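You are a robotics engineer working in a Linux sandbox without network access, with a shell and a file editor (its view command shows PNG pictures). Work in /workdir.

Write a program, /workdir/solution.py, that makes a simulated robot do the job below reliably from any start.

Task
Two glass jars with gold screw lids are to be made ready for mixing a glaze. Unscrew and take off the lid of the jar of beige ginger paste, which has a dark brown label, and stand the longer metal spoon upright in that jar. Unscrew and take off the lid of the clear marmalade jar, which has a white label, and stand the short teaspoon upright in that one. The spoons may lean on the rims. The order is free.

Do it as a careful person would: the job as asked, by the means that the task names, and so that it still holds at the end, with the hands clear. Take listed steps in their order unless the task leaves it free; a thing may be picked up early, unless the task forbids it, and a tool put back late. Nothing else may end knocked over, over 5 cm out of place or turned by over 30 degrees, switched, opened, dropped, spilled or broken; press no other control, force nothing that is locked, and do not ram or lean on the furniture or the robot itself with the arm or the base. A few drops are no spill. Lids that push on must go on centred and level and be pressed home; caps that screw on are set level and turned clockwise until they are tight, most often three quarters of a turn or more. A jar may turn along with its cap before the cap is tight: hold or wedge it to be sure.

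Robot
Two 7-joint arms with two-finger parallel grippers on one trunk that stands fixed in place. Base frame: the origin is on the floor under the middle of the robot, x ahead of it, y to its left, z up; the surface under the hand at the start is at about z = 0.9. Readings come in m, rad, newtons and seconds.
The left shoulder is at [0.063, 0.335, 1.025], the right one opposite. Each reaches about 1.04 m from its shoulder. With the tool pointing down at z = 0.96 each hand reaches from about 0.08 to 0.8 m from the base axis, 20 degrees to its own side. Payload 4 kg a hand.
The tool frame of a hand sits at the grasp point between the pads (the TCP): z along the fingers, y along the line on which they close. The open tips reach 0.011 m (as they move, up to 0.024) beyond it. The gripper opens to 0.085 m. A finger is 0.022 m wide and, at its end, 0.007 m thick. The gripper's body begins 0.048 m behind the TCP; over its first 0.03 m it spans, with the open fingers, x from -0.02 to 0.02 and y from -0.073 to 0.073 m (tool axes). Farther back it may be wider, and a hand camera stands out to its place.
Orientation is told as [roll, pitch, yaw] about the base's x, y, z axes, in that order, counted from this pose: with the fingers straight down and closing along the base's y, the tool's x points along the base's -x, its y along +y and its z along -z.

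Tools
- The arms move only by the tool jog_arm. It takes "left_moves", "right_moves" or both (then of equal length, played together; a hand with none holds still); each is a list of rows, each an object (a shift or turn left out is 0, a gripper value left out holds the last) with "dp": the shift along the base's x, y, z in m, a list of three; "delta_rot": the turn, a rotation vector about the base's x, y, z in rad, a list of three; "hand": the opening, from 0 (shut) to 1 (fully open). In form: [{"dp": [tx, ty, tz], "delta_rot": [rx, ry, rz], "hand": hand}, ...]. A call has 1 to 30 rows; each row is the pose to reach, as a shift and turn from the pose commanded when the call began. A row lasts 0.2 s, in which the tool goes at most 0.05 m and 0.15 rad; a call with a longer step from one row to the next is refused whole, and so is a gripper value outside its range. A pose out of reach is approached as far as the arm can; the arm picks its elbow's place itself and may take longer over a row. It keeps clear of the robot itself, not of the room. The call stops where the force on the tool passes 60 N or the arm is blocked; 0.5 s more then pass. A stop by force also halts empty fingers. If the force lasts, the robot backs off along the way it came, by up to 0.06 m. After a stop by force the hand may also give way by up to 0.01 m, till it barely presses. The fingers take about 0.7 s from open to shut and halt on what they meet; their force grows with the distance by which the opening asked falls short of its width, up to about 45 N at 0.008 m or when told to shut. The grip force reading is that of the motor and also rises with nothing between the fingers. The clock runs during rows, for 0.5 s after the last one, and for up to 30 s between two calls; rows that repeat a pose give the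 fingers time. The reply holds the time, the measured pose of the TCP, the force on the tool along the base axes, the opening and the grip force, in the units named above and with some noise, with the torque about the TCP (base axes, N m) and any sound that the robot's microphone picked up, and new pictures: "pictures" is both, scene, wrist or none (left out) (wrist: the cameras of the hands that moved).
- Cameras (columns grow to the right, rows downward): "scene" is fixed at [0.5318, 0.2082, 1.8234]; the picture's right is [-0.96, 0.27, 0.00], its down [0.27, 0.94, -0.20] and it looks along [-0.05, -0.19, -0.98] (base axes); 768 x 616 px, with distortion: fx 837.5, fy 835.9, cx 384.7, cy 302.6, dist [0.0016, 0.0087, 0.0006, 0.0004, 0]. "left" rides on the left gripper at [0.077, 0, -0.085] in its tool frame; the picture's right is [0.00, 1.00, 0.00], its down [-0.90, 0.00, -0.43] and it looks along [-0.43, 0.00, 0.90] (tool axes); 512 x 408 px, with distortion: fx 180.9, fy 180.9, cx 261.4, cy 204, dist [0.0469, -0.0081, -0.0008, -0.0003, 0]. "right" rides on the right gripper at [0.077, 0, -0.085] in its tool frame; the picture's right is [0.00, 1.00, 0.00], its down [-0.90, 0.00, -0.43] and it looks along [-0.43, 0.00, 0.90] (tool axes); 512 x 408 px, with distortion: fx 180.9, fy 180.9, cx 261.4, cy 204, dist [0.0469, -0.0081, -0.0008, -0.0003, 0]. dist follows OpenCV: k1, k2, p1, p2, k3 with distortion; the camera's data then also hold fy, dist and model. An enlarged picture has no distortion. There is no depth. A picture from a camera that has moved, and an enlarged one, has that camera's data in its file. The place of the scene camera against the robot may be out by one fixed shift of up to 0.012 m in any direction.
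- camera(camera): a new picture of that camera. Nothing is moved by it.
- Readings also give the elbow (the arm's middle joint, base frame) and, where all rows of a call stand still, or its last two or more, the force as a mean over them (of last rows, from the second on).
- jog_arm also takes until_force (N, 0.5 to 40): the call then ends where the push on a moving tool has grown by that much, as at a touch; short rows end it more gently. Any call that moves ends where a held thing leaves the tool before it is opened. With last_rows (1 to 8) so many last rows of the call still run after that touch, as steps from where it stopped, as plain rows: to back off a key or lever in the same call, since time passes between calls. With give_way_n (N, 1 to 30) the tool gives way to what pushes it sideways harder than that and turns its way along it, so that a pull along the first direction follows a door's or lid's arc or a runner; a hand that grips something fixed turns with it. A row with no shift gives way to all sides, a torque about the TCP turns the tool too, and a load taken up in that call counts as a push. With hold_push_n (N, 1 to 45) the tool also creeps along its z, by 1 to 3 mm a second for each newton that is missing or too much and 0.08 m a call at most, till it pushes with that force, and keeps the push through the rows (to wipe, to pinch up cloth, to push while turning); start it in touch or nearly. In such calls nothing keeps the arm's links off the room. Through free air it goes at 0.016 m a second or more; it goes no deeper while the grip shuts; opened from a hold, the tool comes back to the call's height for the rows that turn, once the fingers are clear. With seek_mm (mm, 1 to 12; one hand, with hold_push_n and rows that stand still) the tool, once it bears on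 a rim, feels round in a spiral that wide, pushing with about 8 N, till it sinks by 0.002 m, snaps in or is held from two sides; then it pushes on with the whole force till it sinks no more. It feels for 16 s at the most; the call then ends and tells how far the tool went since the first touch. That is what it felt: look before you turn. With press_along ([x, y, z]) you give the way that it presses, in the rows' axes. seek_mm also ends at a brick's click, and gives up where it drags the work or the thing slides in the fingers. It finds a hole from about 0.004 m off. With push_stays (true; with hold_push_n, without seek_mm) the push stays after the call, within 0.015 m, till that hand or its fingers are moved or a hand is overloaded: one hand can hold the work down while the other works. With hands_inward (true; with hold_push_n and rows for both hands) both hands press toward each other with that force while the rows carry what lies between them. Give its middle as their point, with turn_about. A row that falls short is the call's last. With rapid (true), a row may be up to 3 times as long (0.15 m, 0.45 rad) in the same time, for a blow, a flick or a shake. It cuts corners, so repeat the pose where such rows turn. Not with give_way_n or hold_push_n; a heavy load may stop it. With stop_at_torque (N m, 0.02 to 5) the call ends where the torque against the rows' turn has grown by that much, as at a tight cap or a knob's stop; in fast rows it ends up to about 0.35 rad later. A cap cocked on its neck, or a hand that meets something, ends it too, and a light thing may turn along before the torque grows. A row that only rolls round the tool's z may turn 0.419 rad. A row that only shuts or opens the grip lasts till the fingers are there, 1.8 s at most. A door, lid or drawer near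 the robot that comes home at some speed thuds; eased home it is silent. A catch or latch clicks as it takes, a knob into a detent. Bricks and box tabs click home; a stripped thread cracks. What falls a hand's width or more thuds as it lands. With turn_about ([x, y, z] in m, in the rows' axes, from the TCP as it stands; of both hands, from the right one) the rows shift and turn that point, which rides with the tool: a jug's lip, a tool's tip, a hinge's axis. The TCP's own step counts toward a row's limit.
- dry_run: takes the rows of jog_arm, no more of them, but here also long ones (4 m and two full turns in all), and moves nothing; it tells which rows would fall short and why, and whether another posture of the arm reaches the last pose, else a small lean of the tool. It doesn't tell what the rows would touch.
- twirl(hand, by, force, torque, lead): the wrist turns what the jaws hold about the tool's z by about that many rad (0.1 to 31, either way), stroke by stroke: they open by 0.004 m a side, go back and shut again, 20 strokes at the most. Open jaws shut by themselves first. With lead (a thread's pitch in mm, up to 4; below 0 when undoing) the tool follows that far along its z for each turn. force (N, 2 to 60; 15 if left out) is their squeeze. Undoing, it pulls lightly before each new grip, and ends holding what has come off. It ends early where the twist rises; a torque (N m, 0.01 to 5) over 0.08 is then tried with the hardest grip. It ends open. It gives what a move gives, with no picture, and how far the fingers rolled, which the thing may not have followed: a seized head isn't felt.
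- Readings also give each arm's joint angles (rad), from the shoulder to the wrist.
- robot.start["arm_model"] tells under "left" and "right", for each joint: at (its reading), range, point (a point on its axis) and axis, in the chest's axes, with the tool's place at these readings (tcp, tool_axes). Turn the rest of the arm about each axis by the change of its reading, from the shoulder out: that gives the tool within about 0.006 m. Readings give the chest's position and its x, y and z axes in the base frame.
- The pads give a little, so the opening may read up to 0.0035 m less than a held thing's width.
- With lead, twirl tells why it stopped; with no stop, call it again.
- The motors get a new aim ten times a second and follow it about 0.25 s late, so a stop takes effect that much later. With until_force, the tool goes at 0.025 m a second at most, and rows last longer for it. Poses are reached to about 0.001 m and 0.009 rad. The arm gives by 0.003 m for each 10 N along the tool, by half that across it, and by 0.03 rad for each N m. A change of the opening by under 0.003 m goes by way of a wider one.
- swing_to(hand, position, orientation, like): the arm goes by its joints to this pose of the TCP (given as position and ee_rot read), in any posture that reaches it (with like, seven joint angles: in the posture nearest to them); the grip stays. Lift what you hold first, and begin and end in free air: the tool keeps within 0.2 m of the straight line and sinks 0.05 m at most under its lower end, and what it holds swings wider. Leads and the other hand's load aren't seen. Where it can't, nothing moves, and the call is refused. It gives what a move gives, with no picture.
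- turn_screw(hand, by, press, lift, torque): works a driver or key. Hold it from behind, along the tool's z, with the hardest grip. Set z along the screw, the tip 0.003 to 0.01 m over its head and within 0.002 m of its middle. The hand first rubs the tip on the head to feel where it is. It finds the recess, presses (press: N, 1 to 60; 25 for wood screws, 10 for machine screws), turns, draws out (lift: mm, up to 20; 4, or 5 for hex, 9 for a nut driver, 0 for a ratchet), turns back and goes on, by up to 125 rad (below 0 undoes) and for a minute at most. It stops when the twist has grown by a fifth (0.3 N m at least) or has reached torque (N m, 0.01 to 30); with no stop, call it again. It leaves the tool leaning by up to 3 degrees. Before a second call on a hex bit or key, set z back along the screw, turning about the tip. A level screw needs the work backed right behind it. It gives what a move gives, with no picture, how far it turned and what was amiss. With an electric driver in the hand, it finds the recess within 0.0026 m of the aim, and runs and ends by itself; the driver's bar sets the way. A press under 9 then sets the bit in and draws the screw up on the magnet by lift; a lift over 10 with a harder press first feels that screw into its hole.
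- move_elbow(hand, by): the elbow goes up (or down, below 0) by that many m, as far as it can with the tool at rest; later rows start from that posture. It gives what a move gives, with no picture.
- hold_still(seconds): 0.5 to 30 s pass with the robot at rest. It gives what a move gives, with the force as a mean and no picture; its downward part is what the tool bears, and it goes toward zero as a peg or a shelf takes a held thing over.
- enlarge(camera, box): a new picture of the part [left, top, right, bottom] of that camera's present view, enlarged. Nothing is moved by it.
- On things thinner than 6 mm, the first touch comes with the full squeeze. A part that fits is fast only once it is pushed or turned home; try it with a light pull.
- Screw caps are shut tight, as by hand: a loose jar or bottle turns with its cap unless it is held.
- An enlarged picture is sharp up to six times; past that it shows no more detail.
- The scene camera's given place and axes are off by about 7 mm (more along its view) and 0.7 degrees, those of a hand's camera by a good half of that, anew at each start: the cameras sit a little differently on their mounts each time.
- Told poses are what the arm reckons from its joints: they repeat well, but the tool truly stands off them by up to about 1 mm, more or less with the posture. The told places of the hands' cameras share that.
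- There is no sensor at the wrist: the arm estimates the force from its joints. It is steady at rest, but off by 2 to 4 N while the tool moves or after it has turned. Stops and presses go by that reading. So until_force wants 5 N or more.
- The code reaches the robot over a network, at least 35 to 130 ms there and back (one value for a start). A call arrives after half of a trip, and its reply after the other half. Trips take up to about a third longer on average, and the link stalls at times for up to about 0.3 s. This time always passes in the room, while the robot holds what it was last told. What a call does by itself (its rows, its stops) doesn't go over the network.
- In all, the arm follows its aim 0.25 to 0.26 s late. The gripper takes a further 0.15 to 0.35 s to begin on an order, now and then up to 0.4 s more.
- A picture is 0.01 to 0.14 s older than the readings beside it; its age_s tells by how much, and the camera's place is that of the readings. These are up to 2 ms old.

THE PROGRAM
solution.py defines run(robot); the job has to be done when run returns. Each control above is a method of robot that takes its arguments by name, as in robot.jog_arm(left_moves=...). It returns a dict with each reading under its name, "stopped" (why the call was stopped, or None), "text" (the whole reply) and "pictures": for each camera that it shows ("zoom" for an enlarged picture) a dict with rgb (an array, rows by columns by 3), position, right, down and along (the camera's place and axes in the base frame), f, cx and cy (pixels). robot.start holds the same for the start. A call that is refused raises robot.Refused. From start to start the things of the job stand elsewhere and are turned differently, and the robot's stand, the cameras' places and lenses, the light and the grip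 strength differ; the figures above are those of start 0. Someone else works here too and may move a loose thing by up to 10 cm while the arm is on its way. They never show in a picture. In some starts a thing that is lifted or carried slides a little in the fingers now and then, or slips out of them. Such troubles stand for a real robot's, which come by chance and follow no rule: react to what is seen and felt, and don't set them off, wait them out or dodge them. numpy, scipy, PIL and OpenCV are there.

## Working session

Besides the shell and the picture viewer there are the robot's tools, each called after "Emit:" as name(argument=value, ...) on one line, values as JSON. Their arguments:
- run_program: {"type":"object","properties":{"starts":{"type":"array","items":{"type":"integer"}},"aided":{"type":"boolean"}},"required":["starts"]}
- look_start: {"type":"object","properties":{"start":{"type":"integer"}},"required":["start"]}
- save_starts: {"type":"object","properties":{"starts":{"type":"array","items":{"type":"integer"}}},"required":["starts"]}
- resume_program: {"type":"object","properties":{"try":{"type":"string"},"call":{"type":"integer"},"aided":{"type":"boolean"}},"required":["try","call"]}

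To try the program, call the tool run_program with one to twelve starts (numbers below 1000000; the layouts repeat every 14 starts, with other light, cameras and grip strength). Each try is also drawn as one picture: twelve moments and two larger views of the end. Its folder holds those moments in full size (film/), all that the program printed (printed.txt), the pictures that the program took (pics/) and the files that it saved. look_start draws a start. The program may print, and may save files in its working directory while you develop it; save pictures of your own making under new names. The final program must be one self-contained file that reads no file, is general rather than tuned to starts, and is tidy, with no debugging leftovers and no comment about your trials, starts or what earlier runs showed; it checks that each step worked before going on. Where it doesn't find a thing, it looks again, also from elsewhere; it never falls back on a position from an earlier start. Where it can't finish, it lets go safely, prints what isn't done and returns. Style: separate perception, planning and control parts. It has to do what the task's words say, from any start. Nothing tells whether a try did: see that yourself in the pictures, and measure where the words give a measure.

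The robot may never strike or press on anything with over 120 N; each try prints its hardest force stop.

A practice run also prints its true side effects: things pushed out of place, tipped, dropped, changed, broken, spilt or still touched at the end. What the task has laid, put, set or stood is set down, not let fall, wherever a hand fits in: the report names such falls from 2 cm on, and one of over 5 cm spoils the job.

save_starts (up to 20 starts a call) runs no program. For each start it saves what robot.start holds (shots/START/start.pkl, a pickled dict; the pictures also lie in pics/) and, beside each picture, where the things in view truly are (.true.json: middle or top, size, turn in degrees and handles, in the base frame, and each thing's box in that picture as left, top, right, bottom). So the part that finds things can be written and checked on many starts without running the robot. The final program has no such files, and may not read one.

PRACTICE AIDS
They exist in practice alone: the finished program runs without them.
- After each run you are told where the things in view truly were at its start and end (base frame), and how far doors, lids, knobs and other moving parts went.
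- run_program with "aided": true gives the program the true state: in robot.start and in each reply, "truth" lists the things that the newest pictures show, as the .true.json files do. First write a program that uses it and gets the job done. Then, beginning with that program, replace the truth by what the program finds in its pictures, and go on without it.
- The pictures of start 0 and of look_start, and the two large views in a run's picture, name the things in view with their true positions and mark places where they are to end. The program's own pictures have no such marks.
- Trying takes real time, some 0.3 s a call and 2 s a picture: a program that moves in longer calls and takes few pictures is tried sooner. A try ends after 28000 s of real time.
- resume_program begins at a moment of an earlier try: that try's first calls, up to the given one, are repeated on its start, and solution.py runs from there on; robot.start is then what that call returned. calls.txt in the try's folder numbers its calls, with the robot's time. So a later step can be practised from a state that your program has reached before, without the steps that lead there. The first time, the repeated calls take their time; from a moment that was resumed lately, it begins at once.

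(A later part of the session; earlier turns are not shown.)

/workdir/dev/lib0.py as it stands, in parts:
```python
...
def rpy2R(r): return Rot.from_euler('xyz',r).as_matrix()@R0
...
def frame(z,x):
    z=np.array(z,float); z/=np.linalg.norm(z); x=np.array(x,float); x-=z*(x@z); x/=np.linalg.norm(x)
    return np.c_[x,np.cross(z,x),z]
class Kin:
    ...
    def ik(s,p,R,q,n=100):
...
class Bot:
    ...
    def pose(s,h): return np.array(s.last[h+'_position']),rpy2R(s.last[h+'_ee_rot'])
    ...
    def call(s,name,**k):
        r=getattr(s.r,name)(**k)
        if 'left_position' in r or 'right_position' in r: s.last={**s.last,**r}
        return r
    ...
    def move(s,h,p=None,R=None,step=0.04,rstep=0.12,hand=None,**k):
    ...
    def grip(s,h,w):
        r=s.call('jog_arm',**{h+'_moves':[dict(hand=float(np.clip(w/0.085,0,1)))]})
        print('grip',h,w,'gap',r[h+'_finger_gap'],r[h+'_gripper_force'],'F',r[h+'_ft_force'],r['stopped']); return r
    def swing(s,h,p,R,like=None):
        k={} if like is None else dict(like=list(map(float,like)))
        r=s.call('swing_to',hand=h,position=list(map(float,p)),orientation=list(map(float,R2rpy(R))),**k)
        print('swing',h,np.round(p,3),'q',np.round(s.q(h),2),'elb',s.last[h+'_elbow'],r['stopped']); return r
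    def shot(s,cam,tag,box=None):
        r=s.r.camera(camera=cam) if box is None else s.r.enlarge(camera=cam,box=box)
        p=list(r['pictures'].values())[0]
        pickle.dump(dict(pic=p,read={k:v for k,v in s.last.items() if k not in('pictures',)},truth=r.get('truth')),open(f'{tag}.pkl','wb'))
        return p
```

View /workdir/dev/v.png

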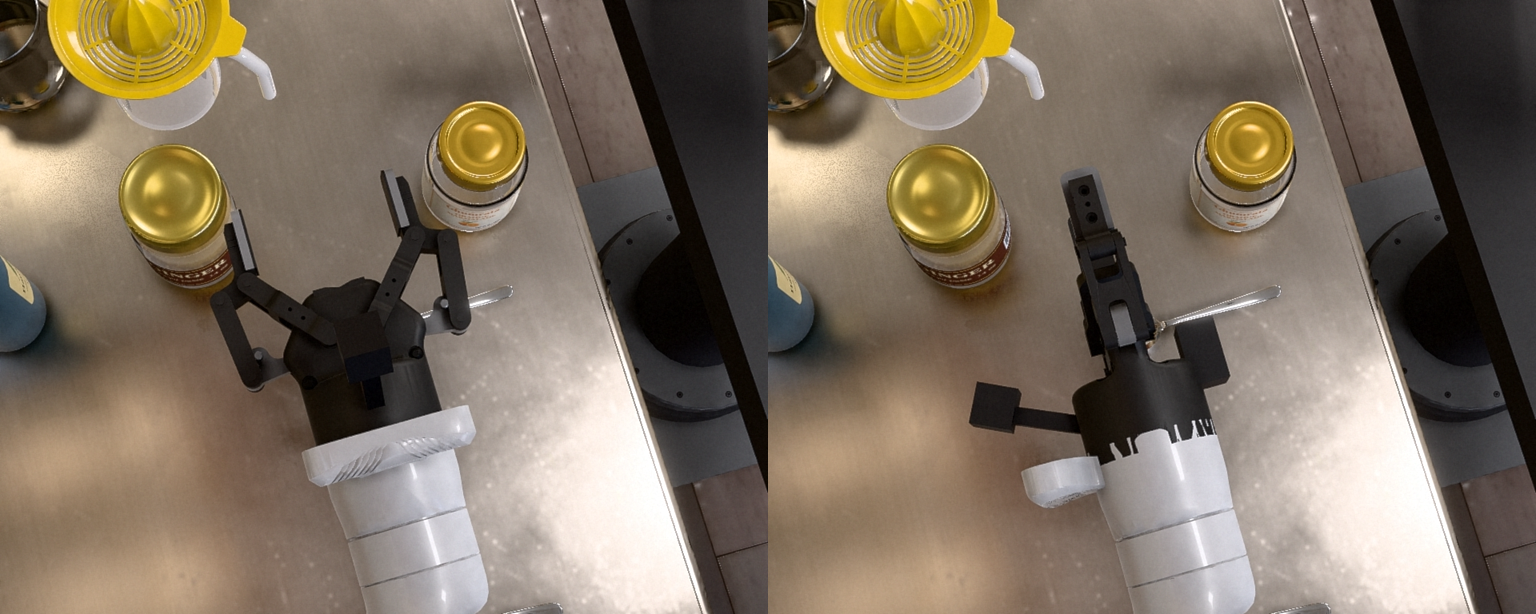

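```bash
cd /workdir; cat >> dev/lib0.py <<'E'
def project(pic,P):
    d=P-np.array(pic['position']); z=d@np.array(pic['along']); x=d@np.array(pic['right'])/z; y=d@np.array(pic['down'])/z
    if 'dist' in pic:
        k1,k2,p1,p2,k3=pic['dist']; r2=x*x+y*y; k=1+k1*r2+k2*r2*r2+k3*r2**3
        x,y=x*k+2*p1*x*y+p2*(r2+2*x*x),y*k+p1*(r2+2*y*y)+2*p2*x*y
    return pic['f']*x+pic['cx'],pic.get('fy',pic['f'])*y+pic['cy']
def ortho(pic,P):
    u,v=project(pic,P); return cv2.remap(pic['rgb'][...,::-1].copy(),u.astype('f4'),v.astype('f4'),cv2.INTER_LINEAR)
def load(f): return pickle.load(open(f,'rb'))
E
python3 - <<'E'
import sys; sys.path.insert(0,'dev')
from lib0 import *
outs=[]
for f,ax in(('a1',1),('a3',0),('a4',0)):
    d=load(f'runs/002_start0/{f}.pkl'); p=np.array(d['read']['left_position']); R=rpy2R(d['read']['left_ee_rot'])
    s=0.0004; A,Z=np.meshgrid(np.arange(-0.1,0.1,s),np.arange(0.04,-0.24,-s))
    im=ortho(d['pic'],p+A[...,None]*R[:,ax]+Z[...,None]*R[:,2])
    im=cv2.convertScaleAbs(im,alpha=1.6)
    for a in np.arange(-0.1,0.1,0.02):
        x=int(round((a+0.1)/s)); cv2.line(im,(x,0),(x,999),(0,255,0),1); cv2.putText(im,f'{a*100:.0f}',(x+2,12),0,0.4,(0,0,255))
    for z in np.arange(0.04,-0.24,-0.02):
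        y=int(round((0.04-z)/s)); cv2.line(im,(0,y),(999,y),(0,255,0),1); cv2.putText(im,f'{z*100:.0f}',(2,y-2),0,0.4,(0,0,255))
    outs.append(im)
cv2.imwrite('dev/v.png',np.hstack(outs))
E
```

```text
(no output)
```

View /workdir/dev/v.png

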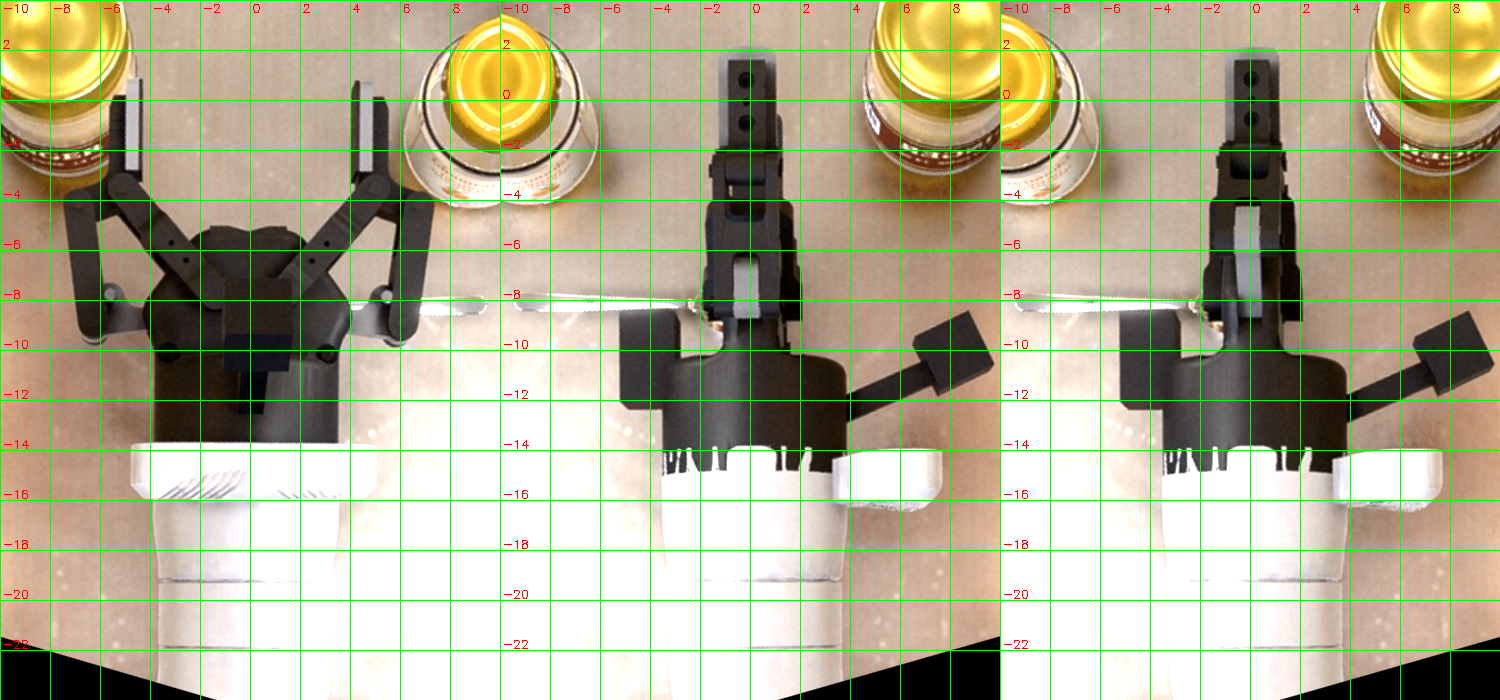

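```bash
cd /workdir
cat > solution.py <<'E'
import sys,os,time
sys.path.insert(0,'/workdir/dev')
from lib0 import *
def az(a): return np.array([np.cos(a),np.sin(a),0])
UP=np.array([0,0,1.])
def run(robot):
    b=Bot(robot); T={t['name']:t for t in robot.start['truth']}
    KL,KR=Kin(robot.start,'left'),Kin(robot.start,'right')
    j=np.array(T['ginger paste jar']['centre']); j[2]=0.958
    t=np.radians(15); d=az(np.radians(100))
    R=frame(-d*np.cos(t)-UP*np.sin(t),UP)
    b.move('left',j-R[:,2]*0.1+UP*0.12,frame([0,0,-1],-d))
    b.move('left',R=R)
    b.move('left',j-R[:,2]*0.08,R)
    b.shot('left','a0')
    b.move('left',j,R,step=0.02)
    b.shot('left','a1')
    b.grip('left',0)
    Rr=frame([0,0,-1],-d); top=np.array([j[0],j[1],1.032])
    q0=b.q('right'); q0[6]=-2
    q,e=KR.ik(top+UP*0.1,Rr,q0); print(q,e)
    b.swing('right',top+UP*0.1,Rr,q)
    b.shot('right','a2')
    b.move('right',top,Rr,step=0.02)
    b.shot('right','a3'); b.shot('left','a4')
    for k in range(6):
        r=b.call('twirl',hand='right',by=-1.5,force=45,torque=3,lead=-3)
        print(r['text'].split('\n')[0:1],[l for l in r['text'].split('\n') if not l.startswith(('left_','chest','right_el','right_j'))], r['stopped'])
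        print([ (t['name'],t['centre'],t['yaw']) for t in r.get('truth',[]) if 'g' in t['name'][:1] and 'centre' in t])
        if 'off' in r['text']: break
    b.shot('left','a5')
    b.move('right',b.pose('right')[0]+UP*0.05,step=0.02)
    b.shot('left','a6'); b.shot('scene','a7')
E
```

```text
(no output)
```

Emit:
run_program(starts=[0], aided=true)

```text
start 0: the program ran to its end; ended at 105 s after 22 calls; force stops 0; side effects: ginger jar is still touched; picture: runs/003_start0/film.png
truly, at the start (base frame, m): ginger paste jar middle [0.586, -0.057, 0.962], turned 157.0 degrees; spoon middle [0.495, 0.267, 0.909], turned -5.0 degrees; orange marmalade jar middle [0.376, -0.042, 0.951], turned 160.0 degrees; teaspoon middle [0.437, 0.046, 0.907], turned 2.0 degrees; batter tub lid middle [0.473, -0.385, 1.105], turned -90.0 degrees; yellow citrus reamer middle [0.574, -0.187, 1.03], turned -90.0 degrees; lid middle [0.376, -0.042, 0.999], turned 160.0 degrees; batter tub middle [0.473, -0.385, 1.003], turned -90.0 degrees; juicer cup middle [0.566, -0.187, 0.961], turned -90.0 degrees; gold jar lid middle [0.586, -0.057, 1.022], turned 157.0 degrees; steel milk jug middle [0.669, -0.236, 0.947], turned -150.0 degrees; hand soap pump middle [0.725, -0.036, 1.091], slid to -0.0 (shut 0.0, open 0.012); front lid clip middle [0.788, -0.116, 1.1], turned to 0.0 degrees (shut 0.0, open 110.0); spare tub lid middle [0.627, -0.559, 1.107], turned -90.0 degrees; hand soap bottle middle [0.733, -0.04, 0.986], turned -65.0 degrees; spare tub middle [0.627, -0.562, 1.004], turned -90.0 degrees
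truly, at the end (base frame, m): ginger paste jar middle [0.586, -0.058, 0.963], turned 156.0 degrees; spoon middle [0.495, 0.267, 0.909], turned -5.0 degrees; orange marmalade jar middle [0.376, -0.042, 0.951], turned 160.0 degrees; teaspoon middle [0.437, 0.046, 0.907], turned 2.0 degrees; gold jar lid middle [0.587, -0.058, 1.025], turned -47.0 degrees; juicer cup middle [0.566, -0.187, 0.961], turned -90.0 degrees; hand soap pump middle [0.725, -0.036, 1.091], slid to -0.0 (shut 0.0, open 0.012); yellow citrus reamer middle [0.574, -0.187, 1.03], turned -90.0 degrees; hand soap bottle middle [0.733, -0.04, 0.986], turned -65.0 degrees; steel milk jug middle [0.669, -0.236, 0.947], turned -150.0 degrees; front lid clip middle [0.788, -0.116, 1.1], turned to 0.0 degrees (shut 0.0, open 110.0); lid middle [0.376, -0.042, 0.999], turned 160.0 degrees; brown sugar bag middle [0.844, -0.109, 0.992], turned -83.0 degrees; tall food box middle [0.852, -0.108, 1.007], turned -83.0 degrees; batter tub lid middle [0.473, -0.385, 1.105], turned -90.0 degrees; batter tub middle [0.473, -0.385, 1.003], turned -90.0 degrees
truly, parts that move: hand soap pump slides from 0 (shut) to 12 (open) mm: -0 at the start, -0 to -0 on the way, -0 at the end; front lid clip turns from 0 (shut) to 110 (open) degrees: 0 at the start, 0 to 0 on the way, 0 at the end; right lid clip turns from 0 (shut) to 110 (open) degrees: 0 at the start, 0 to 0 on the way, 0 at the end
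ght_gripper_force: 0.1', 'fingers rolled: -1.501', 'strokes: 2'] None
[('ginger paste jar', [0.586, -0.056, 0.963], 157.0), ('gold jar lid', [0.587, -0.056, 1.025], -117.0)]
['time: 42.4'] ['time: 42.4', 'right_position: [0.5869, -0.0585, 1.0374]', 'right_ee_rot: [-0.012, -0.004, -1.536]', 'right_ft_force: [3.5, -2.2, -1.5]', 'right_mean force: [4.04, -2.3, -0.93]', 'right_torque: [0.25, 0.58, -0.1]', 'right_finger_gap: 0.0852', 'right_gripper_force: 0.1', 'fingers rolled: -1.501', 'strokes: 2'] None
[('ginger paste jar', [0.586, -0.058, 0.963], 156.0), ('gold jar lid', [0.587, -0.058, 1.025], -32.0)]
['time: 50.1'] ['time: 50.1', 'right_position: [0.5873, -0.0579, 1.0383]', 'right_ee_rot: [-0.005, 0.005, -0.037]', 'right_ft_force: [-0.8, 0.3, 1.6]', 'right_mean force: [0.23, 0.19, 1.77]', 'right_torque: [0.03, 0.04, 0.01]', 'right_finger_gap: 0.0852', 'right_gripper_force: 0.1', 'fingers rolled: -1.501', 'strokes: 2'] None
[('ginger paste jar', [0.586, -0.057, 0.963], 156.0), ('gold jar lid', [0.587, -0.058, 1.025], 54.0)]
['time: 73.4'] ['time: 73.4', 'right_position: [0.5869, -0.0578, 1.04]', 'right_ee_rot: [-0.005, 0.004, -0.635]', 'right_ft_force: [1.9, 1.2, 1.9]', 'right_mean force: [1.62, 0.85, 1.97]', 'right_torque: [-0.24, 0.1, 0.02]', 'right_finger_gap: 0.0852', 'right_gripper_force: 0.0', 'fingers rolled: -1.501', 'strokes: 2'] None
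[('ginger paste jar', [0.586, -0.058, 0.963], 156.0), ('gold jar lid', [0.587, -0.058, 1.025], 140.0)]
['time: 88.9'] ['time: 88.9', 'right_position: [0.5865, -0.0571, 1.0412]', 'right_ee_rot: [-0.01, 0.009, -0.183]', 'right_ft_force: [0.3, 0.6, 1.1]', 'right_mean force: [-0.41, 0.51, 1.28]', 'right_torque: [-0.05, 0.03, 0.0]', 'right_finger_gap: 0.0849', 'right_gripper_force: 0.1', 'fingers rolled: -1.501', 'strokes: 2'] None
[('ginger paste jar', [0.586, -0.058, 0.963], 156.0), ('gold jar lid', [0.587, -0.058, 1.025], -135.0)]
['time: 103.8'] ['time: 103.8', 'right_position: [0.587, -0.0571, 1.0417]', 'right_ee_rot: [-0.004, 0.007, 0.276]', 'right_ft_force: [1.0, -0.4, 1.1]', 'right_mean force: [1.34, 0.24, 1.64]', 'right_torque: [0.09, 0.03, -0.09]', 'right_finger_gap: 0.0849', 'right_gripper_force: 0.0', 'fingers rolled: -1.501', 'strokes: 2'] None
[('ginger paste jar', [0.586, -0.058, 0.963], 156.0), ('gold jar lid', [0.587, -0.058, 1.025], -47.0)]
move right [ 0.587 -0.057  1.092] err [-0.0002  0.0002  0.0004] 0.0 q [ 0.29  0.83 -0.73  0.56  0.54  1.86  2.74] elb [0.356, -0.2478, 1.3119] F [1.8, 0.5, 2.3] None
```

```bash
cd /workdir; cut -c1-330 runs/003_start0/printed.txt | head -12; python3 - <<'E'
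import sys; sys.path.insert(0,'dev')
from lib0 import *
ims=[load(f'runs/003_start0/a{i}.pkl')['pic']['rgb'][...,::-1] for i in (0,1,2,3,4,6)]
cv2.imwrite('dev/v.png',np.vstack([np.hstack(ims[:3]),np.hstack(ims[3:])]))
E
```

```text
move left [0.569 0.038 1.104] err [-0.      0.0002  0.0007] 0.004 q [ 0.59  0.74  0.24  0.58 -0.17  1.83  0.94] elb [0.3, 0.1769, 1.335] F [0.1, 0.5, 3.4] None
move left [0.569 0.038 1.105] err [ 0.0003  0.0001 -0.001 ] 0.006 q [-0.1   0.55 -0.14  1.73 -1.43  1.21  2.23] elb [0.275, 0.3582, 1.3852] F [0.7, 0.6, 3.4] None
move left [0.573 0.019 0.979] err [ 0.     -0.0005 -0.0001] 0.007 q [-0.08  0.79 -0.17  1.8  -1.54  1.14  2.56] elb [0.357, 0.359, 1.3219] F [-0.2, 1.0, 3.4] None
move left [ 0.586 -0.057  0.958] err [-0.0003  0.0004  0.0004] 0.001 q [ 0.05  0.86 -0.22  1.73 -1.66  1.02  2.59] elb [0.379, 0.3188, 1.3001] F [-0.2, 0.4, 3.4] None
grip left 0 gap 0.0741 44.5 F [0.1, 0.2, 3.5] None
[ 0.3532808   0.87882705 -0.87794304  0.32558106  0.72411293  2.03439201
 -2.02825425] 4.486635986228497e-05
swing right [ 0.586 -0.057  1.132] q [ 0.35  0.86 -0.82  0.35  0.66  2.02 -2.03] elb [0.3601, -0.2281, 1.3022] None
move right [ 0.586 -0.057  1.032] err [ 0.0007 -0.0005 -0.0003] 0.003 q [ 0.18  0.85 -0.9   0.82  0.64  1.68 -2.19] elb [0.3701, -0.2819, 1.3048] F [4.6, -1.9, 0.6] None
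['time: 34.8'] ['time: 34.8', 'right_position: [0.5866, -0.0587, 1.0341]', 'right_ee_rot: [0.002, -0.003, -3.039]', 'right_ft_force: [5.6, -6.5, 0.2]', 'right_mean force: [5.94, -5.5, 0.47]', 'right_torque: [0.6, 0.64, -0.01]', 'right_finger_gap: 0.0849', 'right_gripper_force: 0.1', 'fingers rolled: -1.501', 'strokes: 2'] None
[('ginger paste jar', [0.586, -0.056, 0.963], 157.0), ('gold jar lid', [0.587, -0.056, 1.025], -117.0)]
['time: 42.4'] ['time: 42.4', 'right_position: [0.5869, -0.0585, 1.0374]', 'right_ee_rot: [-0.012, -0.004, -1.536]', 'right_ft_force: [3.5, -2.2, -1.5]', 'right_mean force: [4.04, -2.3, -0.93]', 'right_torque: [0.25, 0.58, -0.1]', 'right_finger_gap: 0.0852', 'right_gripper_force: 0.1', 'fingers rolled: -1.501', 'strokes: 2'] Non
```

View /workdir/dev/v.png

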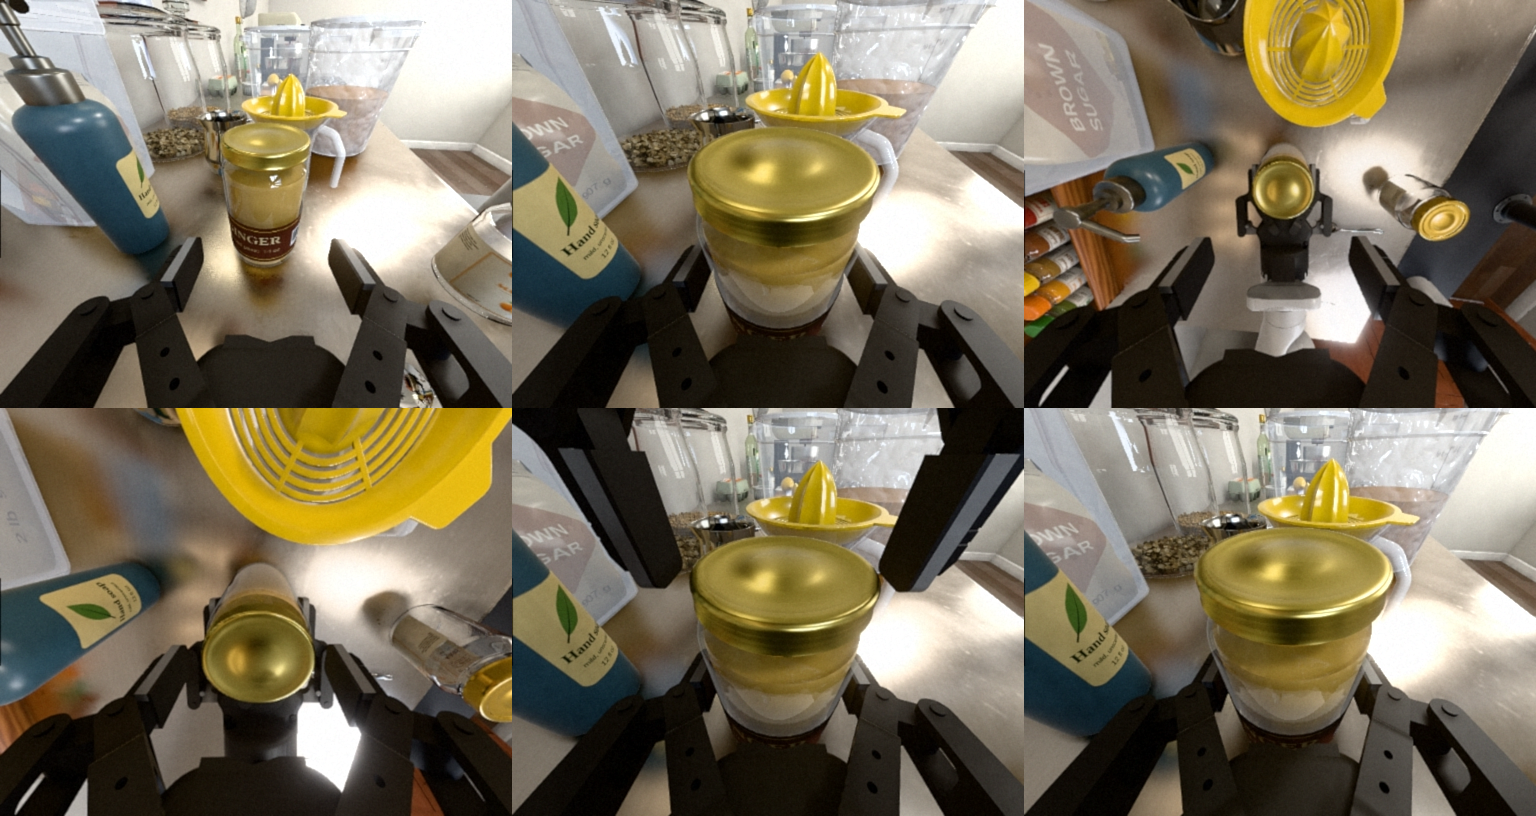

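```bash
cd /workdir; cat >> dev/lib0.py <<'E'
def az(a): return np.array([np.cos(a),np.sin(a),0])
UP=np.array([0,0,1.])
def tr(r,*names): return [(t['name'],t['centre'],t['yaw'],t['tilt']) for t in r.get('truth',[]) if t['name'] in names]
E
cat > solution.py <<'E'
import sys,os,time
sys.path.insert(0,'/workdir/dev')
from lib0 import *
def run(robot):
    b=Bot(robot); T={t['name']:t for t in robot.start['truth']}
    KL,KR=Kin(robot.start,'left'),Kin(robot.start,'right')
    for n in('spoon','teaspoon'):
        c=np.array(T[n]['centre'])
        b.move('left',[c[0]+0.0,c[1],1.05],frame([0,0,-1],[0,-1,0]))
        b.move('left',[c[0]+0.0,c[1]+0.06,1.05],frame([0,0,-1],[0,-1,0]))
        b.shot('left','top_'+n,[128,80,384,284])
    b.move('left',[0.5,0.3,1.1])
    c=np.array(T['spoon']['centre']); t=np.radians(35)
    R=frame([0,-np.cos(t),-np.sin(t)],-UP)
    b.move('left',[c[0],c[1]+0.15,1.1],frame([0,0,-1],[0,1,0]))
    b.move('left',[c[0],c[1]+0.15,1.1],R)
    b.move('left',[c[0],c[1]+0.1,0.965],R)
    b.shot('left','side_spoon')
    b.move('left',[c[0],c[1]+0.15,1.1],R)
    b.move('left',[0.45,0.25,1.1],frame([0,0,-1],[0,1,0]))
    b.move('left',R=frame([0,0,-1],[-1,0,0]))
    b.move('left',R=frame([0,0,-1],[0,-1,0]))
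    for jar,lid,zt,dd in (('orange marmalade jar','lid',1.010,80),('ginger paste jar','gold jar lid',1.032,100)):
        j=np.array(T[jar]['centre']); j[2]=0.955
        t=np.radians(15); d=az(np.radians(dd))
        Rr=frame([0,0,-1],az(np.radians(dd+180-20))); top=np.array([j[0],j[1],zt])
        q0=b.q('right'); q0[6]=-2
        q,e=KR.ik(top+UP*0.1,Rr,q0); print(q,e)
        b.swing('right',top+UP*0.1,Rr,q)
        b.move('right',top,Rr,step=0.02); b.grip('right',0)
        if jar.startswith('ginger'):
            b.move('right',top+UP*0.006); top=top+[-0.07,0.0,0]; j=j+[-0.07,0,0]
            b.move('right',top+UP*0.006,step=0.01); r=b.move('right',top); print(tr(r,jar,lid))
        R=frame(-d*np.cos(t)-UP*np.sin(t),UP)
        b.move('left',j-R[:,2]*0.1+UP*0.12,R)
        b.move('left',j-R[:,2]*0.08,R)
        b.move('left',j,R,step=0.02)
        b.grip('left',0)
        for k in range(14):
            r=b.call('jog_arm',right_moves=[dict(delta_rot=[0,0,0.12])])
            print(k,r['right_ee_rot'],r['right_position'],r['right_ft_force'],r['right_torque'],r['left_torque'],tr(r,jar,lid),[l for l in r['text'].split('\n') if 'sound' in l])
        r=b.move('right',b.pose('right')[0]+UP*0.02,step=0.004,until_force=12); print(tr(r,jar,lid),r['right_finger_gap'])
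        b.move('right',b.pose('right')[0]+UP*0.04)
        b.shot('left','open_'+lid)
        b.grip('left',0.085); b.move('left',j-R[:,2]*0.08,R); b.move('left',j-R[:,2]*0.08+UP*0.15+[0,0.15,0],R)
        p=np.array([0.38,-0.15,0]) if lid=='lid' else np.array([0.44,-0.13,0])+[0.02,0.0,0]
        b.move('right',p+UP*1.08); b.move('right',p+UP*0.94)
        r=b.move('right',p+UP*0.91,step=0.005,until_force=6); print(tr(r,jar,lid))
        b.grip('right',0.085); b.move('right',p+UP*1.12)
        b.shot('right','mouth_'+lid)
E
```

```text
(no output)
```

Emit:
run_program(starts=[0], aided=true)

```text
start 0: the program ran to its end; ended at 121 s after 84 calls; force stops 1, the hardest at 60 N; side effects: ginger jar was pushed out of place; picture: runs/004_start0/film.png
truly, at the start (base frame, m): ginger paste jar middle [0.586, -0.057, 0.962], turned 157.0 degrees; spoon middle [0.495, 0.267, 0.909], turned -5.0 degrees; orange marmalade jar middle [0.376, -0.042, 0.951], turned 160.0 degrees; teaspoon middle [0.437, 0.046, 0.907], turned 2.0 degrees; batter tub lid middle [0.473, -0.385, 1.105], turned -90.0 degrees; yellow citrus reamer middle [0.574, -0.187, 1.03], turned -90.0 degrees; lid middle [0.376, -0.042, 0.999], turned 160.0 degrees; batter tub middle [0.473, -0.385, 1.003], turned -90.0 degrees; juicer cup middle [0.566, -0.187, 0.961], turned -90.0 degrees; gold jar lid middle [0.586, -0.057, 1.022], turned 157.0 degrees; steel milk jug middle [0.669, -0.236, 0.947], turned -150.0 degrees; hand soap pump middle [0.725, -0.036, 1.091], slid to -0.0 (shut 0.0, open 0.012); front lid clip middle [0.788, -0.116, 1.1], turned to 0.0 degrees (shut 0.0, open 110.0); spare tub lid middle [0.627, -0.559, 1.107], turned -90.0 degrees; hand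 soap bottle middle [0.733, -0.04, 0.986], turned -65.0 degrees; spare tub middle [0.627, -0.562, 1.004], turned -90.0 degrees
truly, at the end (base frame, m): ginger paste jar middle [0.515, -0.056, 0.962], turned 155.0 degrees; spoon middle [0.495, 0.267, 0.909], turned -5.0 degrees; orange marmalade jar middle [0.386, -0.145, 0.951], turned 160.0 degrees; teaspoon middle [0.437, 0.046, 0.907], turned 2.0 degrees; jam jar top [0.386, -0.145, 0.904], turned 160.0 degrees; lid middle [0.386, -0.145, 1.001], turned -104.0 degrees; yellow citrus reamer middle [0.575, -0.188, 1.03], turned -90.0 degrees; juicer cup middle [0.567, -0.187, 0.961], turned -90.0 degrees; gold jar lid middle [0.459, -0.132, 0.906], turned -106.0 degrees; batter tub lid middle [0.473, -0.385, 1.105], turned -90.0 degrees; batter tub middle [0.473, -0.385, 1.003], turned -90.0 degrees; hand soap pump middle [0.725, -0.036, 1.091], slid to -0.0 (shut 0.0, open 0.012); steel milk jug middle [0.669, -0.236, 0.947], turned -150.0 degrees; hand soap bottle middle [0.733, -0.04, 0.986], turned -65.0 degrees; tall food box middle [0.852, -0.108, 1.007], turned -83.0 degrees; brown sugar bag middle [0.844, -0.109, 0.992], turned -83.0 degrees
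truly, parts that move: hand soap pump slides from 0 (shut) to 12 (open) mm: -0 at the start, -0 to -0 on the way, -0 at the end; front lid clip turns from 0 (shut) to 110 (open) degrees: 0 at the start, 0 to 0 on the way, 0 at the end
)] []
11 [-0.002, -0.002, 2.835] [0.5153, -0.0562, 1.0344] [1.0, -0.7, 0.4] [0.28, 0.21, -0.18] [0.73, -0.41, -0.42] [('ginger paste jar', [0.516, -0.056, 0.963], 156.0, 0), ('gold jar lid', [0.516, -0.056, 1.024], -121.0, 0)] []
12 [-0.002, -0.007, 2.946] [0.5157, -0.0563, 1.0345] [0.0, -1.8, 0.3] [0.67, 0.44, -0.26] [-0.03, -0.48, -0.24] [('ginger paste jar', [0.516, -0.056, 0.963], 156.0, 0), ('gold jar lid', [0.516, -0.056, 1.024], -114.0, 0)] []
13 [-0.005, -0.002, 3.079] [0.5154, -0.0564, 1.0347] [0.4, -0.8, 1.5] [0.18, 0.34, -0.07] [0.29, -0.3, -0.6] [('ginger paste jar', [0.515, -0.056, 0.963], 155.0, 0), ('gold jar lid', [0.516, -0.056, 1.025], -107.0, 0)] []
move right [ 0.515 -0.056  1.055] err [ 0.0006  0.0007 -0.0009] 0.005 q [ 0.08  0.75 -1.09  1.07  0.65  1.65 -1.03] elb [0.3429, -0.317, 1.336] F [-0.2, -2.2, -0.8] None
[('ginger paste jar', [0.515, -0.056, 0.963], 155.0, 0), ('gold jar lid', [0.516, -0.056, 1.044], -107.0, 0)] 0.0693
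move right [ 0.516 -0.056  1.094] err [-0.0006 -0.0003  0.0004] 0.0 q [ 0.11  0.74 -1.11  0.94  0.66  1.76 -1.  ] elb [0.3379, -0.3079, 1.3401] F [-2.7, -1.5, -0.2] None
grip left 0.085 gap 0.0852 0.0 F [0.2, -0.3, 3.7] None
move left [0.503 0.019 0.976] err [ 0.0002  0.0006 -0.0001] 0.007 q [-0.72  1.37 -1.42  2.02  0.15  0.12  1.33] elb [0.3611, 0.6089, 1.116] F [0.2, 0.3, 2.8] None
move left [0.503 0.169 1.126] err [-0.0009 -0.0002  0.0007] 0.01 q [-1.11  1.14 -1.68  1.82 -0.02  0.7   1.24] elb [0.2192, 0.6759, 1.204] F [-0.2, 0.0, 3.2] None
move right [ 0.46 -0.13  1.08] err [-0.0001  0.     -0.0016] 0.002 q [-0.22  0.58 -1.23  1.33  0.55  1.58 -1.  ] elb [0.2789, -0.3879, 1.38] F [-3.0, -1.8, 1.2] None
move right [ 0.46 -0.13  0.94] err [-0.0005  0.0002 -0.0003] 0.002 q [-0.21  0.71 -1.14  1.64  0.68  1.24 -1.14] elb [0.3211, -0.394, 1.349] F [-2.1, -1.3, 0.2] None
move right [ 0.46 -0.13  0.91] err [0.0008 0.0005 0.029 ] 0.006 q [-0.2   0.7  -1.13  1.64  0.68  1.23 -1.14] elb [0.3209, -0.392, 1.3489] F [-0.8, 0.9, 2.5] stopped in row 3 (right hand): the force on the tool changed by as much as was asked; the commanded pose now lies on the row's line, as far along as the tool got
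[('ginger paste jar', [0.515, -0.056, 0.962], 155.0, 0), ('gold jar lid', [0.462, -0.129, 0.929], -107.0, 1)]
grip right 0.085 gap 0.0852 0.0 F [-0.3, 2.6, 1.6] None
move right [ 0.46 -0.13  1.12] err [-0.0001 -0.0007 -0.0005] 0.007 q [-0.18  0.56 -1.23  1.21  0.53  1.7  -0.97] elb [0.274, -0.3789, 1.3839] F [1.4, -0.3, -0.6] None
```

```bash
cd /workdir; grep -v "^move left" runs/004_start0/printed.txt | cut -c1-250 | sed 's/orange marmalade jar/M/; s/ginger paste jar/G/; s/gold jar lid/GL/' | sed -n '4,26p;30,52p' | cut -c1-210; python3 - <<'E'
import sys; sys.path.insert(0,'dev')
from lib0 import *
ims=[load(f'runs/004_start0/{i}.pkl')['pic']['rgb'][:408,:,::-1] for i in ('top_spoon','top_teaspoon','side_spoon','open_lid','open_gold jar lid','mouth_gold jar lid')]
cv2.imwrite('dev/v.png',np.vstack([np.hstack(ims[:3]),np.hstack(ims[3:])]))
E
```

```text
move right [ 0.376 -0.042  1.01 ] err [-0.0001  0.0006 -0.0001] 0.004 q [ 0.34  0.38 -0.56  1.58  0.2   1.25 -3.03] elb [0.204, -0.2852, 1.418] F [4.0, -0.1, 0.7] None
grip right 0 gap 0.06 44.2 F [1.5, -1.7, 0.4] None
grip left 0 gap 0.0705 44.1 F [0.9, 0.7, 3.1] None
0 [-0.002, -0.002, 1.143] [0.3759, -0.0421, 1.0109] [5.8, 1.5, -0.7] [-0.02, 0.78, -0.49] [0.95, -0.31, 0.18] [('M', [0.376, -0.042, 0.952], 162.0, 0), ('lid', [0.376, -0.042, 1.0], 166.0, 0)] []
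1 [0.0, 0.002, 1.272] [0.3758, -0.042, 1.011] [2.2, -3.9, 0.4] [0.4, 0.16, -0.48] [0.21, 0.23, 0.05] [('M', [0.376, -0.042, 0.951], 161.0, 0), ('lid', [0.376, -0.042, 1.0], 174.0, 0)] []
2 [-0.002, 0.0, 1.4] [0.3758, -0.042, 1.0111] [4.8, 0.3, -0.5] [-0.09, 0.85, -0.21] [0.83, -0.24, -0.18] [('M', [0.376, -0.042, 0.952], 161.0, 0), ('lid', [0.376, -0.042, 1.0], -179.0, 0)] []
3 [-0.002, 0.002, 1.518] [0.3757, -0.0419, 1.0111] [5.3, -2.0, -1.4] [0.27, 0.89, 0.06] [0.6, -0.1, -0.51] [('M', [0.376, -0.042, 0.952], 161.0, 0), ('lid', [0.376, -0.042, 1.0], -172.0, 0)] []
4 [0.0, 0.003, 1.644] [0.3755, -0.0421, 1.0112] [2.9, -1.9, 2.7] [0.22, 0.39, -0.21] [0.28, -0.1, -0.2] [('M', [0.376, -0.042, 0.952], 160.0, 0), ('lid', [0.376, -0.042, 1.0], -165.0, 0)] []
5 [0.0, 0.002, 1.761] [0.3757, -0.0418, 1.0113] [4.7, -2.7, 2.2] [0.25, 0.71, -0.08] [0.83, -0.27, -0.38] [('M', [0.376, -0.042, 0.952], 160.0, 0), ('lid', [0.376, -0.042, 1.0], -158.0, 0)] []
6 [0.0, 0.002, 1.887] [0.3755, -0.0416, 1.0113] [3.9, 0.5, 0.8] [-0.16, 0.77, -0.08] [0.91, -0.58, -0.32] [('M', [0.376, -0.042, 0.952], 160.0, 0), ('lid', [0.376, -0.042, 1.0], -151.0, 0)] []
7 [0.002, 0.004, 2.0] [0.3754, -0.0416, 1.0114] [4.4, -3.4, 7.2] [0.53, 0.57, -0.05] [0.4, 0.01, -0.3] [('M', [0.376, -0.042, 0.952], 160.0, 0), ('lid', [0.376, -0.042, 1.0], -145.0, 0)] []
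8 [0.0, 0.002, 2.124] [0.3757, -0.0416, 1.0114] [6.6, -0.4, 3.4] [0.03, 1.04, 0.08] [0.85, -0.36, -0.36] [('M', [0.376, -0.042, 0.952], 160.0, 0), ('lid', [0.376, -0.042, 1.0], -138.0, 0)] []
9 [0.002, 0.002, 2.241] [0.3754, -0.0416, 1.0116] [4.3, -0.7, -1.0] [0.23, 0.64, -0.11] [0.76, -0.52, -0.37] [('M', [0.376, -0.042, 0.952], 160.0, 0), ('lid', [0.376, -0.042, 1.0], -131.0, 0)] []
10 [0.004, 0.001, 2.364] [0.3753, -0.0416, 1.0116] [3.5, -4.6, 7.2] [0.88, 0.47, -0.09] [0.24, -0.05, -0.26] [('M', [0.376, -0.042, 0.952], 160.0, 0), ('lid', [0.376, -0.042, 1.0], -124.0, 0)] []
11 [0.002, 0.002, 2.487] [0.3753, -0.0416, 1.0117] [3.5, -2.3, 3.2] [0.45, 0.5, 0.07] [0.61, -0.34, -0.36] [('M', [0.376, -0.042, 0.952], 160.0, 0), ('lid', [0.376, -0.042, 1.0], -117.0, 0)] []
12 [0.002, -0.004, 2.59] [0.3758, -0.0419, 1.0118] [5.3, -2.0, 3.6] [0.04, 0.86, -0.52] [0.94, -0.25, 0.1] [('M', [0.376, -0.042, 0.952], 160.0, 0), ('lid', [0.376, -0.042, 1.001], -111.0, 0)] []
13 [0.005, -0.024, 2.683] [0.3763, -0.0414, 1.0122] [4.8, -0.2, 3.5] [0.39, 1.49, -1.35] [0.27, -0.95, 0.97] [('M', [0.377, -0.042, 0.952], 162.0, 1), ('lid', [0.376, -0.041, 1.001], -106.0, 1)] []
move right [ 0.376 -0.041  1.032] err [-0.0012 -0.0008 -0.0153] 0.008 q [ 0.12  0.47 -0.91  1.54  0.34  1.33 -1.52] elb [0.2449, -0.3148, 1.403] F [-0.4, -1.6, -2.3] stopped in row 6 (right hand): the force on 
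[('M', [0.377, -0.043, 0.957], 162.0, 2), ('lid', [0.375, -0.042, 1.006], -105.0, 2)] 0.06
move right [ 0.375 -0.042  1.057] err [-0.0008 -0.0021 -0.0174] 0.006 q [ 0.12  0.44 -0.91  1.49  0.32  1.4  -1.5 ] elb [0.236, -0.3161, 1.4071] F [0.7, -0.6, -41.9] None
grip left 0.085 gap 0.0852 0.0 F [0.9, 0.9, 3.0] None
move right [ 0.38 -0.15  1.08] err [ 0.     -0.0002  0.0008] 0.002 q [-0.24  0.26 -0.95  1.56  0.19  1.45 -1.17] elb [0.1599, -0.3631, 1.432] F [0.0, 0.5, -0.6] None
move right [ 0.38 -0.15  0.94] err [0.006  0.0046 0.0609] 0.021 q [-0.18  0.34 -0.91  1.74  0.28  1.21 -1.25] elb [0.192, -0.3611, 1.4229] F [0.4, -1.1, 2.7] stopped in row 4 (right hand): the force on the tool
move right [ 0.38 -0.15  1.12] err [-0.0005  0.0006  0.0003] 0.004 q [-0.2   0.22 -0.91  1.46  0.17  1.55 -1.15] elb [0.1451, -0.3562, 1.4359] F [0.0, -0.3, -2.1] None
[ 0.37290441  0.85665436 -0.67982147  0.32991956  0.55397413  2.01432103
 -2.34564457] 8.83445551617085e-05
swing right [ 0.586 -0.057  1.132] q [ 0.38  0.84 -0.58  0.34  0.47  2.   -2.33] elb [0.351, -0.2189, 1.307] None
move right [ 0.586 -0.057  1.032] err [0.0002 0.0004 0.0003] 0.002 q [ 0.24  0.8  -0.66  0.83  0.46  1.63 -2.46] elb [0.3521, -0.2661, 1.3209] F [-0.6, -0.5, 1.1] None
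grip right 0 gap 0.0693 44.3 F [-2.1, -0.3, 0.9] None
move right [ 0.586 -0.057  1.038] err [ 0.0001 -0.0002 -0.0029] 0.003 q [ 0.24  0.8  -0.66  0.82  0.46  1.64 -2.45] elb [0.3519, -0.2651, 1.3209] F [-4.2, 0.6, -6.5] None
move right [ 0.516 -0.057  1.038] err [ 0.0004 -0.0008  0.0025] 0.003 q [ 0.18  0.64 -0.72  1.12  0.41  1.52 -2.56] elb [0.306, -0.291, 1.364] F [-0.8, 0.9, -6.5] None
move right [ 0.516 -0.057  1.032] err [-0.0003  0.0011  0.0004] 0.0 q [ 0.19  0.65 -0.71  1.14  0.41  1.49 -2.57] elb [0.307, -0.2899, 1.3629] F [-2.0, -1.1, -3.7] None
[('G', [0.516, -0.056, 0.963], 157.0, 0), ('GL', [0.516, -0.056, 1.022], 157.0, 0)]
grip left 0 gap 0.0741 44.7 F [0.5, 1.1, 3.9] None
0 [0.0, 0.0, 1.485] [0.516, -0.0559, 1.0325] [-1.8, 0.1, -2.8] [0.25, -0.35, -0.86] [0.42, 0.24, 0.28] [('G', [0.516, -0.056, 0.963], 159.0, 0), ('GL', [0.516, -0.056, 1.022], 162.0, 0)] []
1 [-0.002, -0.004, 1.616] [0.5161, -0.0558, 1.0327] [-1.5, 1.7, -4.3] [-0.03, 0.02, -0.69] [1.11, -0.07, 0.05] [('G', [0.516, -0.056, 0.963], 158.0, 0), ('GL', [0.516, -0.056, 1.023], 170.0, 0)] []
2 [-0.001, -0.003, 1.745] [0.5157, -0.0561, 1.0329] [-1.4, -0.7, -4.2] [0.39, -0.13, -0.31] [0.65, 0.07, -0.19] [('G', [0.516, -0.057, 0.963], 158.0, 0), ('GL', [0.516, -0.057, 1.023], 177.0, 0)] []
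3 [-0.002, -0.002, 1.876] [0.5152, -0.0563, 1.0331] [0.0, 1.5, -3.2] [-0.05, 0.04, -0.18] [0.55, 0.14, -0.51] [('G', [0.516, -0.056, 0.963], 157.0, 0), ('GL', [0.516, -0.056, 1.023], -175.0, 0)] []
4 [-0.002, -0.002, 1.995] [0.5151, -0.0562, 1.0333] [-1.3, 0.7, -6.0] [0.03, 0.0, 0.06] [0.92, 0.15, -0.62] [('G', [0.516, -0.056, 0.963], 157.0, 0), ('GL', [0.516, -0.056, 1.023], -169.0, 0)] []
5 [-0.002, -0.002, 2.115] [0.5151, -0.056, 1.0335] [-1.7, -0.5, -2.5] [0.35, -0.24, -0.08] [0.87, -0.2, -0.65] [('G', [0.516, -0.056, 0.963], 157.0, 0), ('GL', [0.516, -0.056, 1.023], -162.0, 0)] []
6 [0.0, -0.002, 2.234] [0.5152, -0.0563, 1.0336] [-2.0, -0.8, 0.4] [0.24, -0.22, -0.25] [0.11, 0.43, -0.62] [('G', [0.516, -0.056, 0.963], 157.0, 0), ('GL', [0.516, -0.056, 1.023], -155.0, 0)] []
7 [-0.002, -0.002, 2.353] [0.5153, -0.0559, 1.0336] [-1.2, -1.3, -1.5] [0.44, -0.18, -0.1] [0.94, -0.21, -0.56] [('G', [0.516, -0.056, 0.963], 156.0, 0), ('GL', [0.516, -0.056, 1.024], -148.0, 0)] []
8 [0.0, -0.002, 2.475] [0.5153, -0.056, 1.0337] [-3.3, -1.3, -1.4] [0.71, -0.54, -0.08] [0.13, 0.12, -0.45] [('G', [0.515, -0.056, 0.963], 156.0, 0), ('GL', [0.516, -0.056, 1.024], -141.0, 0)] []
9 [0.0, -0.002, 2.595] [0.5155, -0.0561, 1.0339] [-1.9, -1.6, 3.3] [0.1, -0.14, -0.09] [0.56, 0.17, -0.38] [('G', [0.516, -0.056, 0.962], 156.0, 0), ('GL', [0.516, -0.056, 1.024], -134.0, 0)] []
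10 [-0.002, -0.002, 2.716] [0.5157, -0.0561, 1.0341] [-0.4, -1.0, -1.7] [0.34, 0.09, -0.22] [0.92, -0.42, -0.5] [('G', [0.516, -0.056, 0.963], 156.0, 0), ('GL', [0.516, -0.056, 1.024], -127.0, 0)] []
11 [-0.002, -0.002, 2.835] [0.5153, -0.0562, 1.0344] [1.0, -0.7, 0.4] [0.28, 0.21, -0.18] [0.73, -0.41, -0.42] [('G', [0.516, -0.056, 0.963], 156.0, 0), ('GL', [0.516, -0.056, 1.024], -121.0, 0)] []
```

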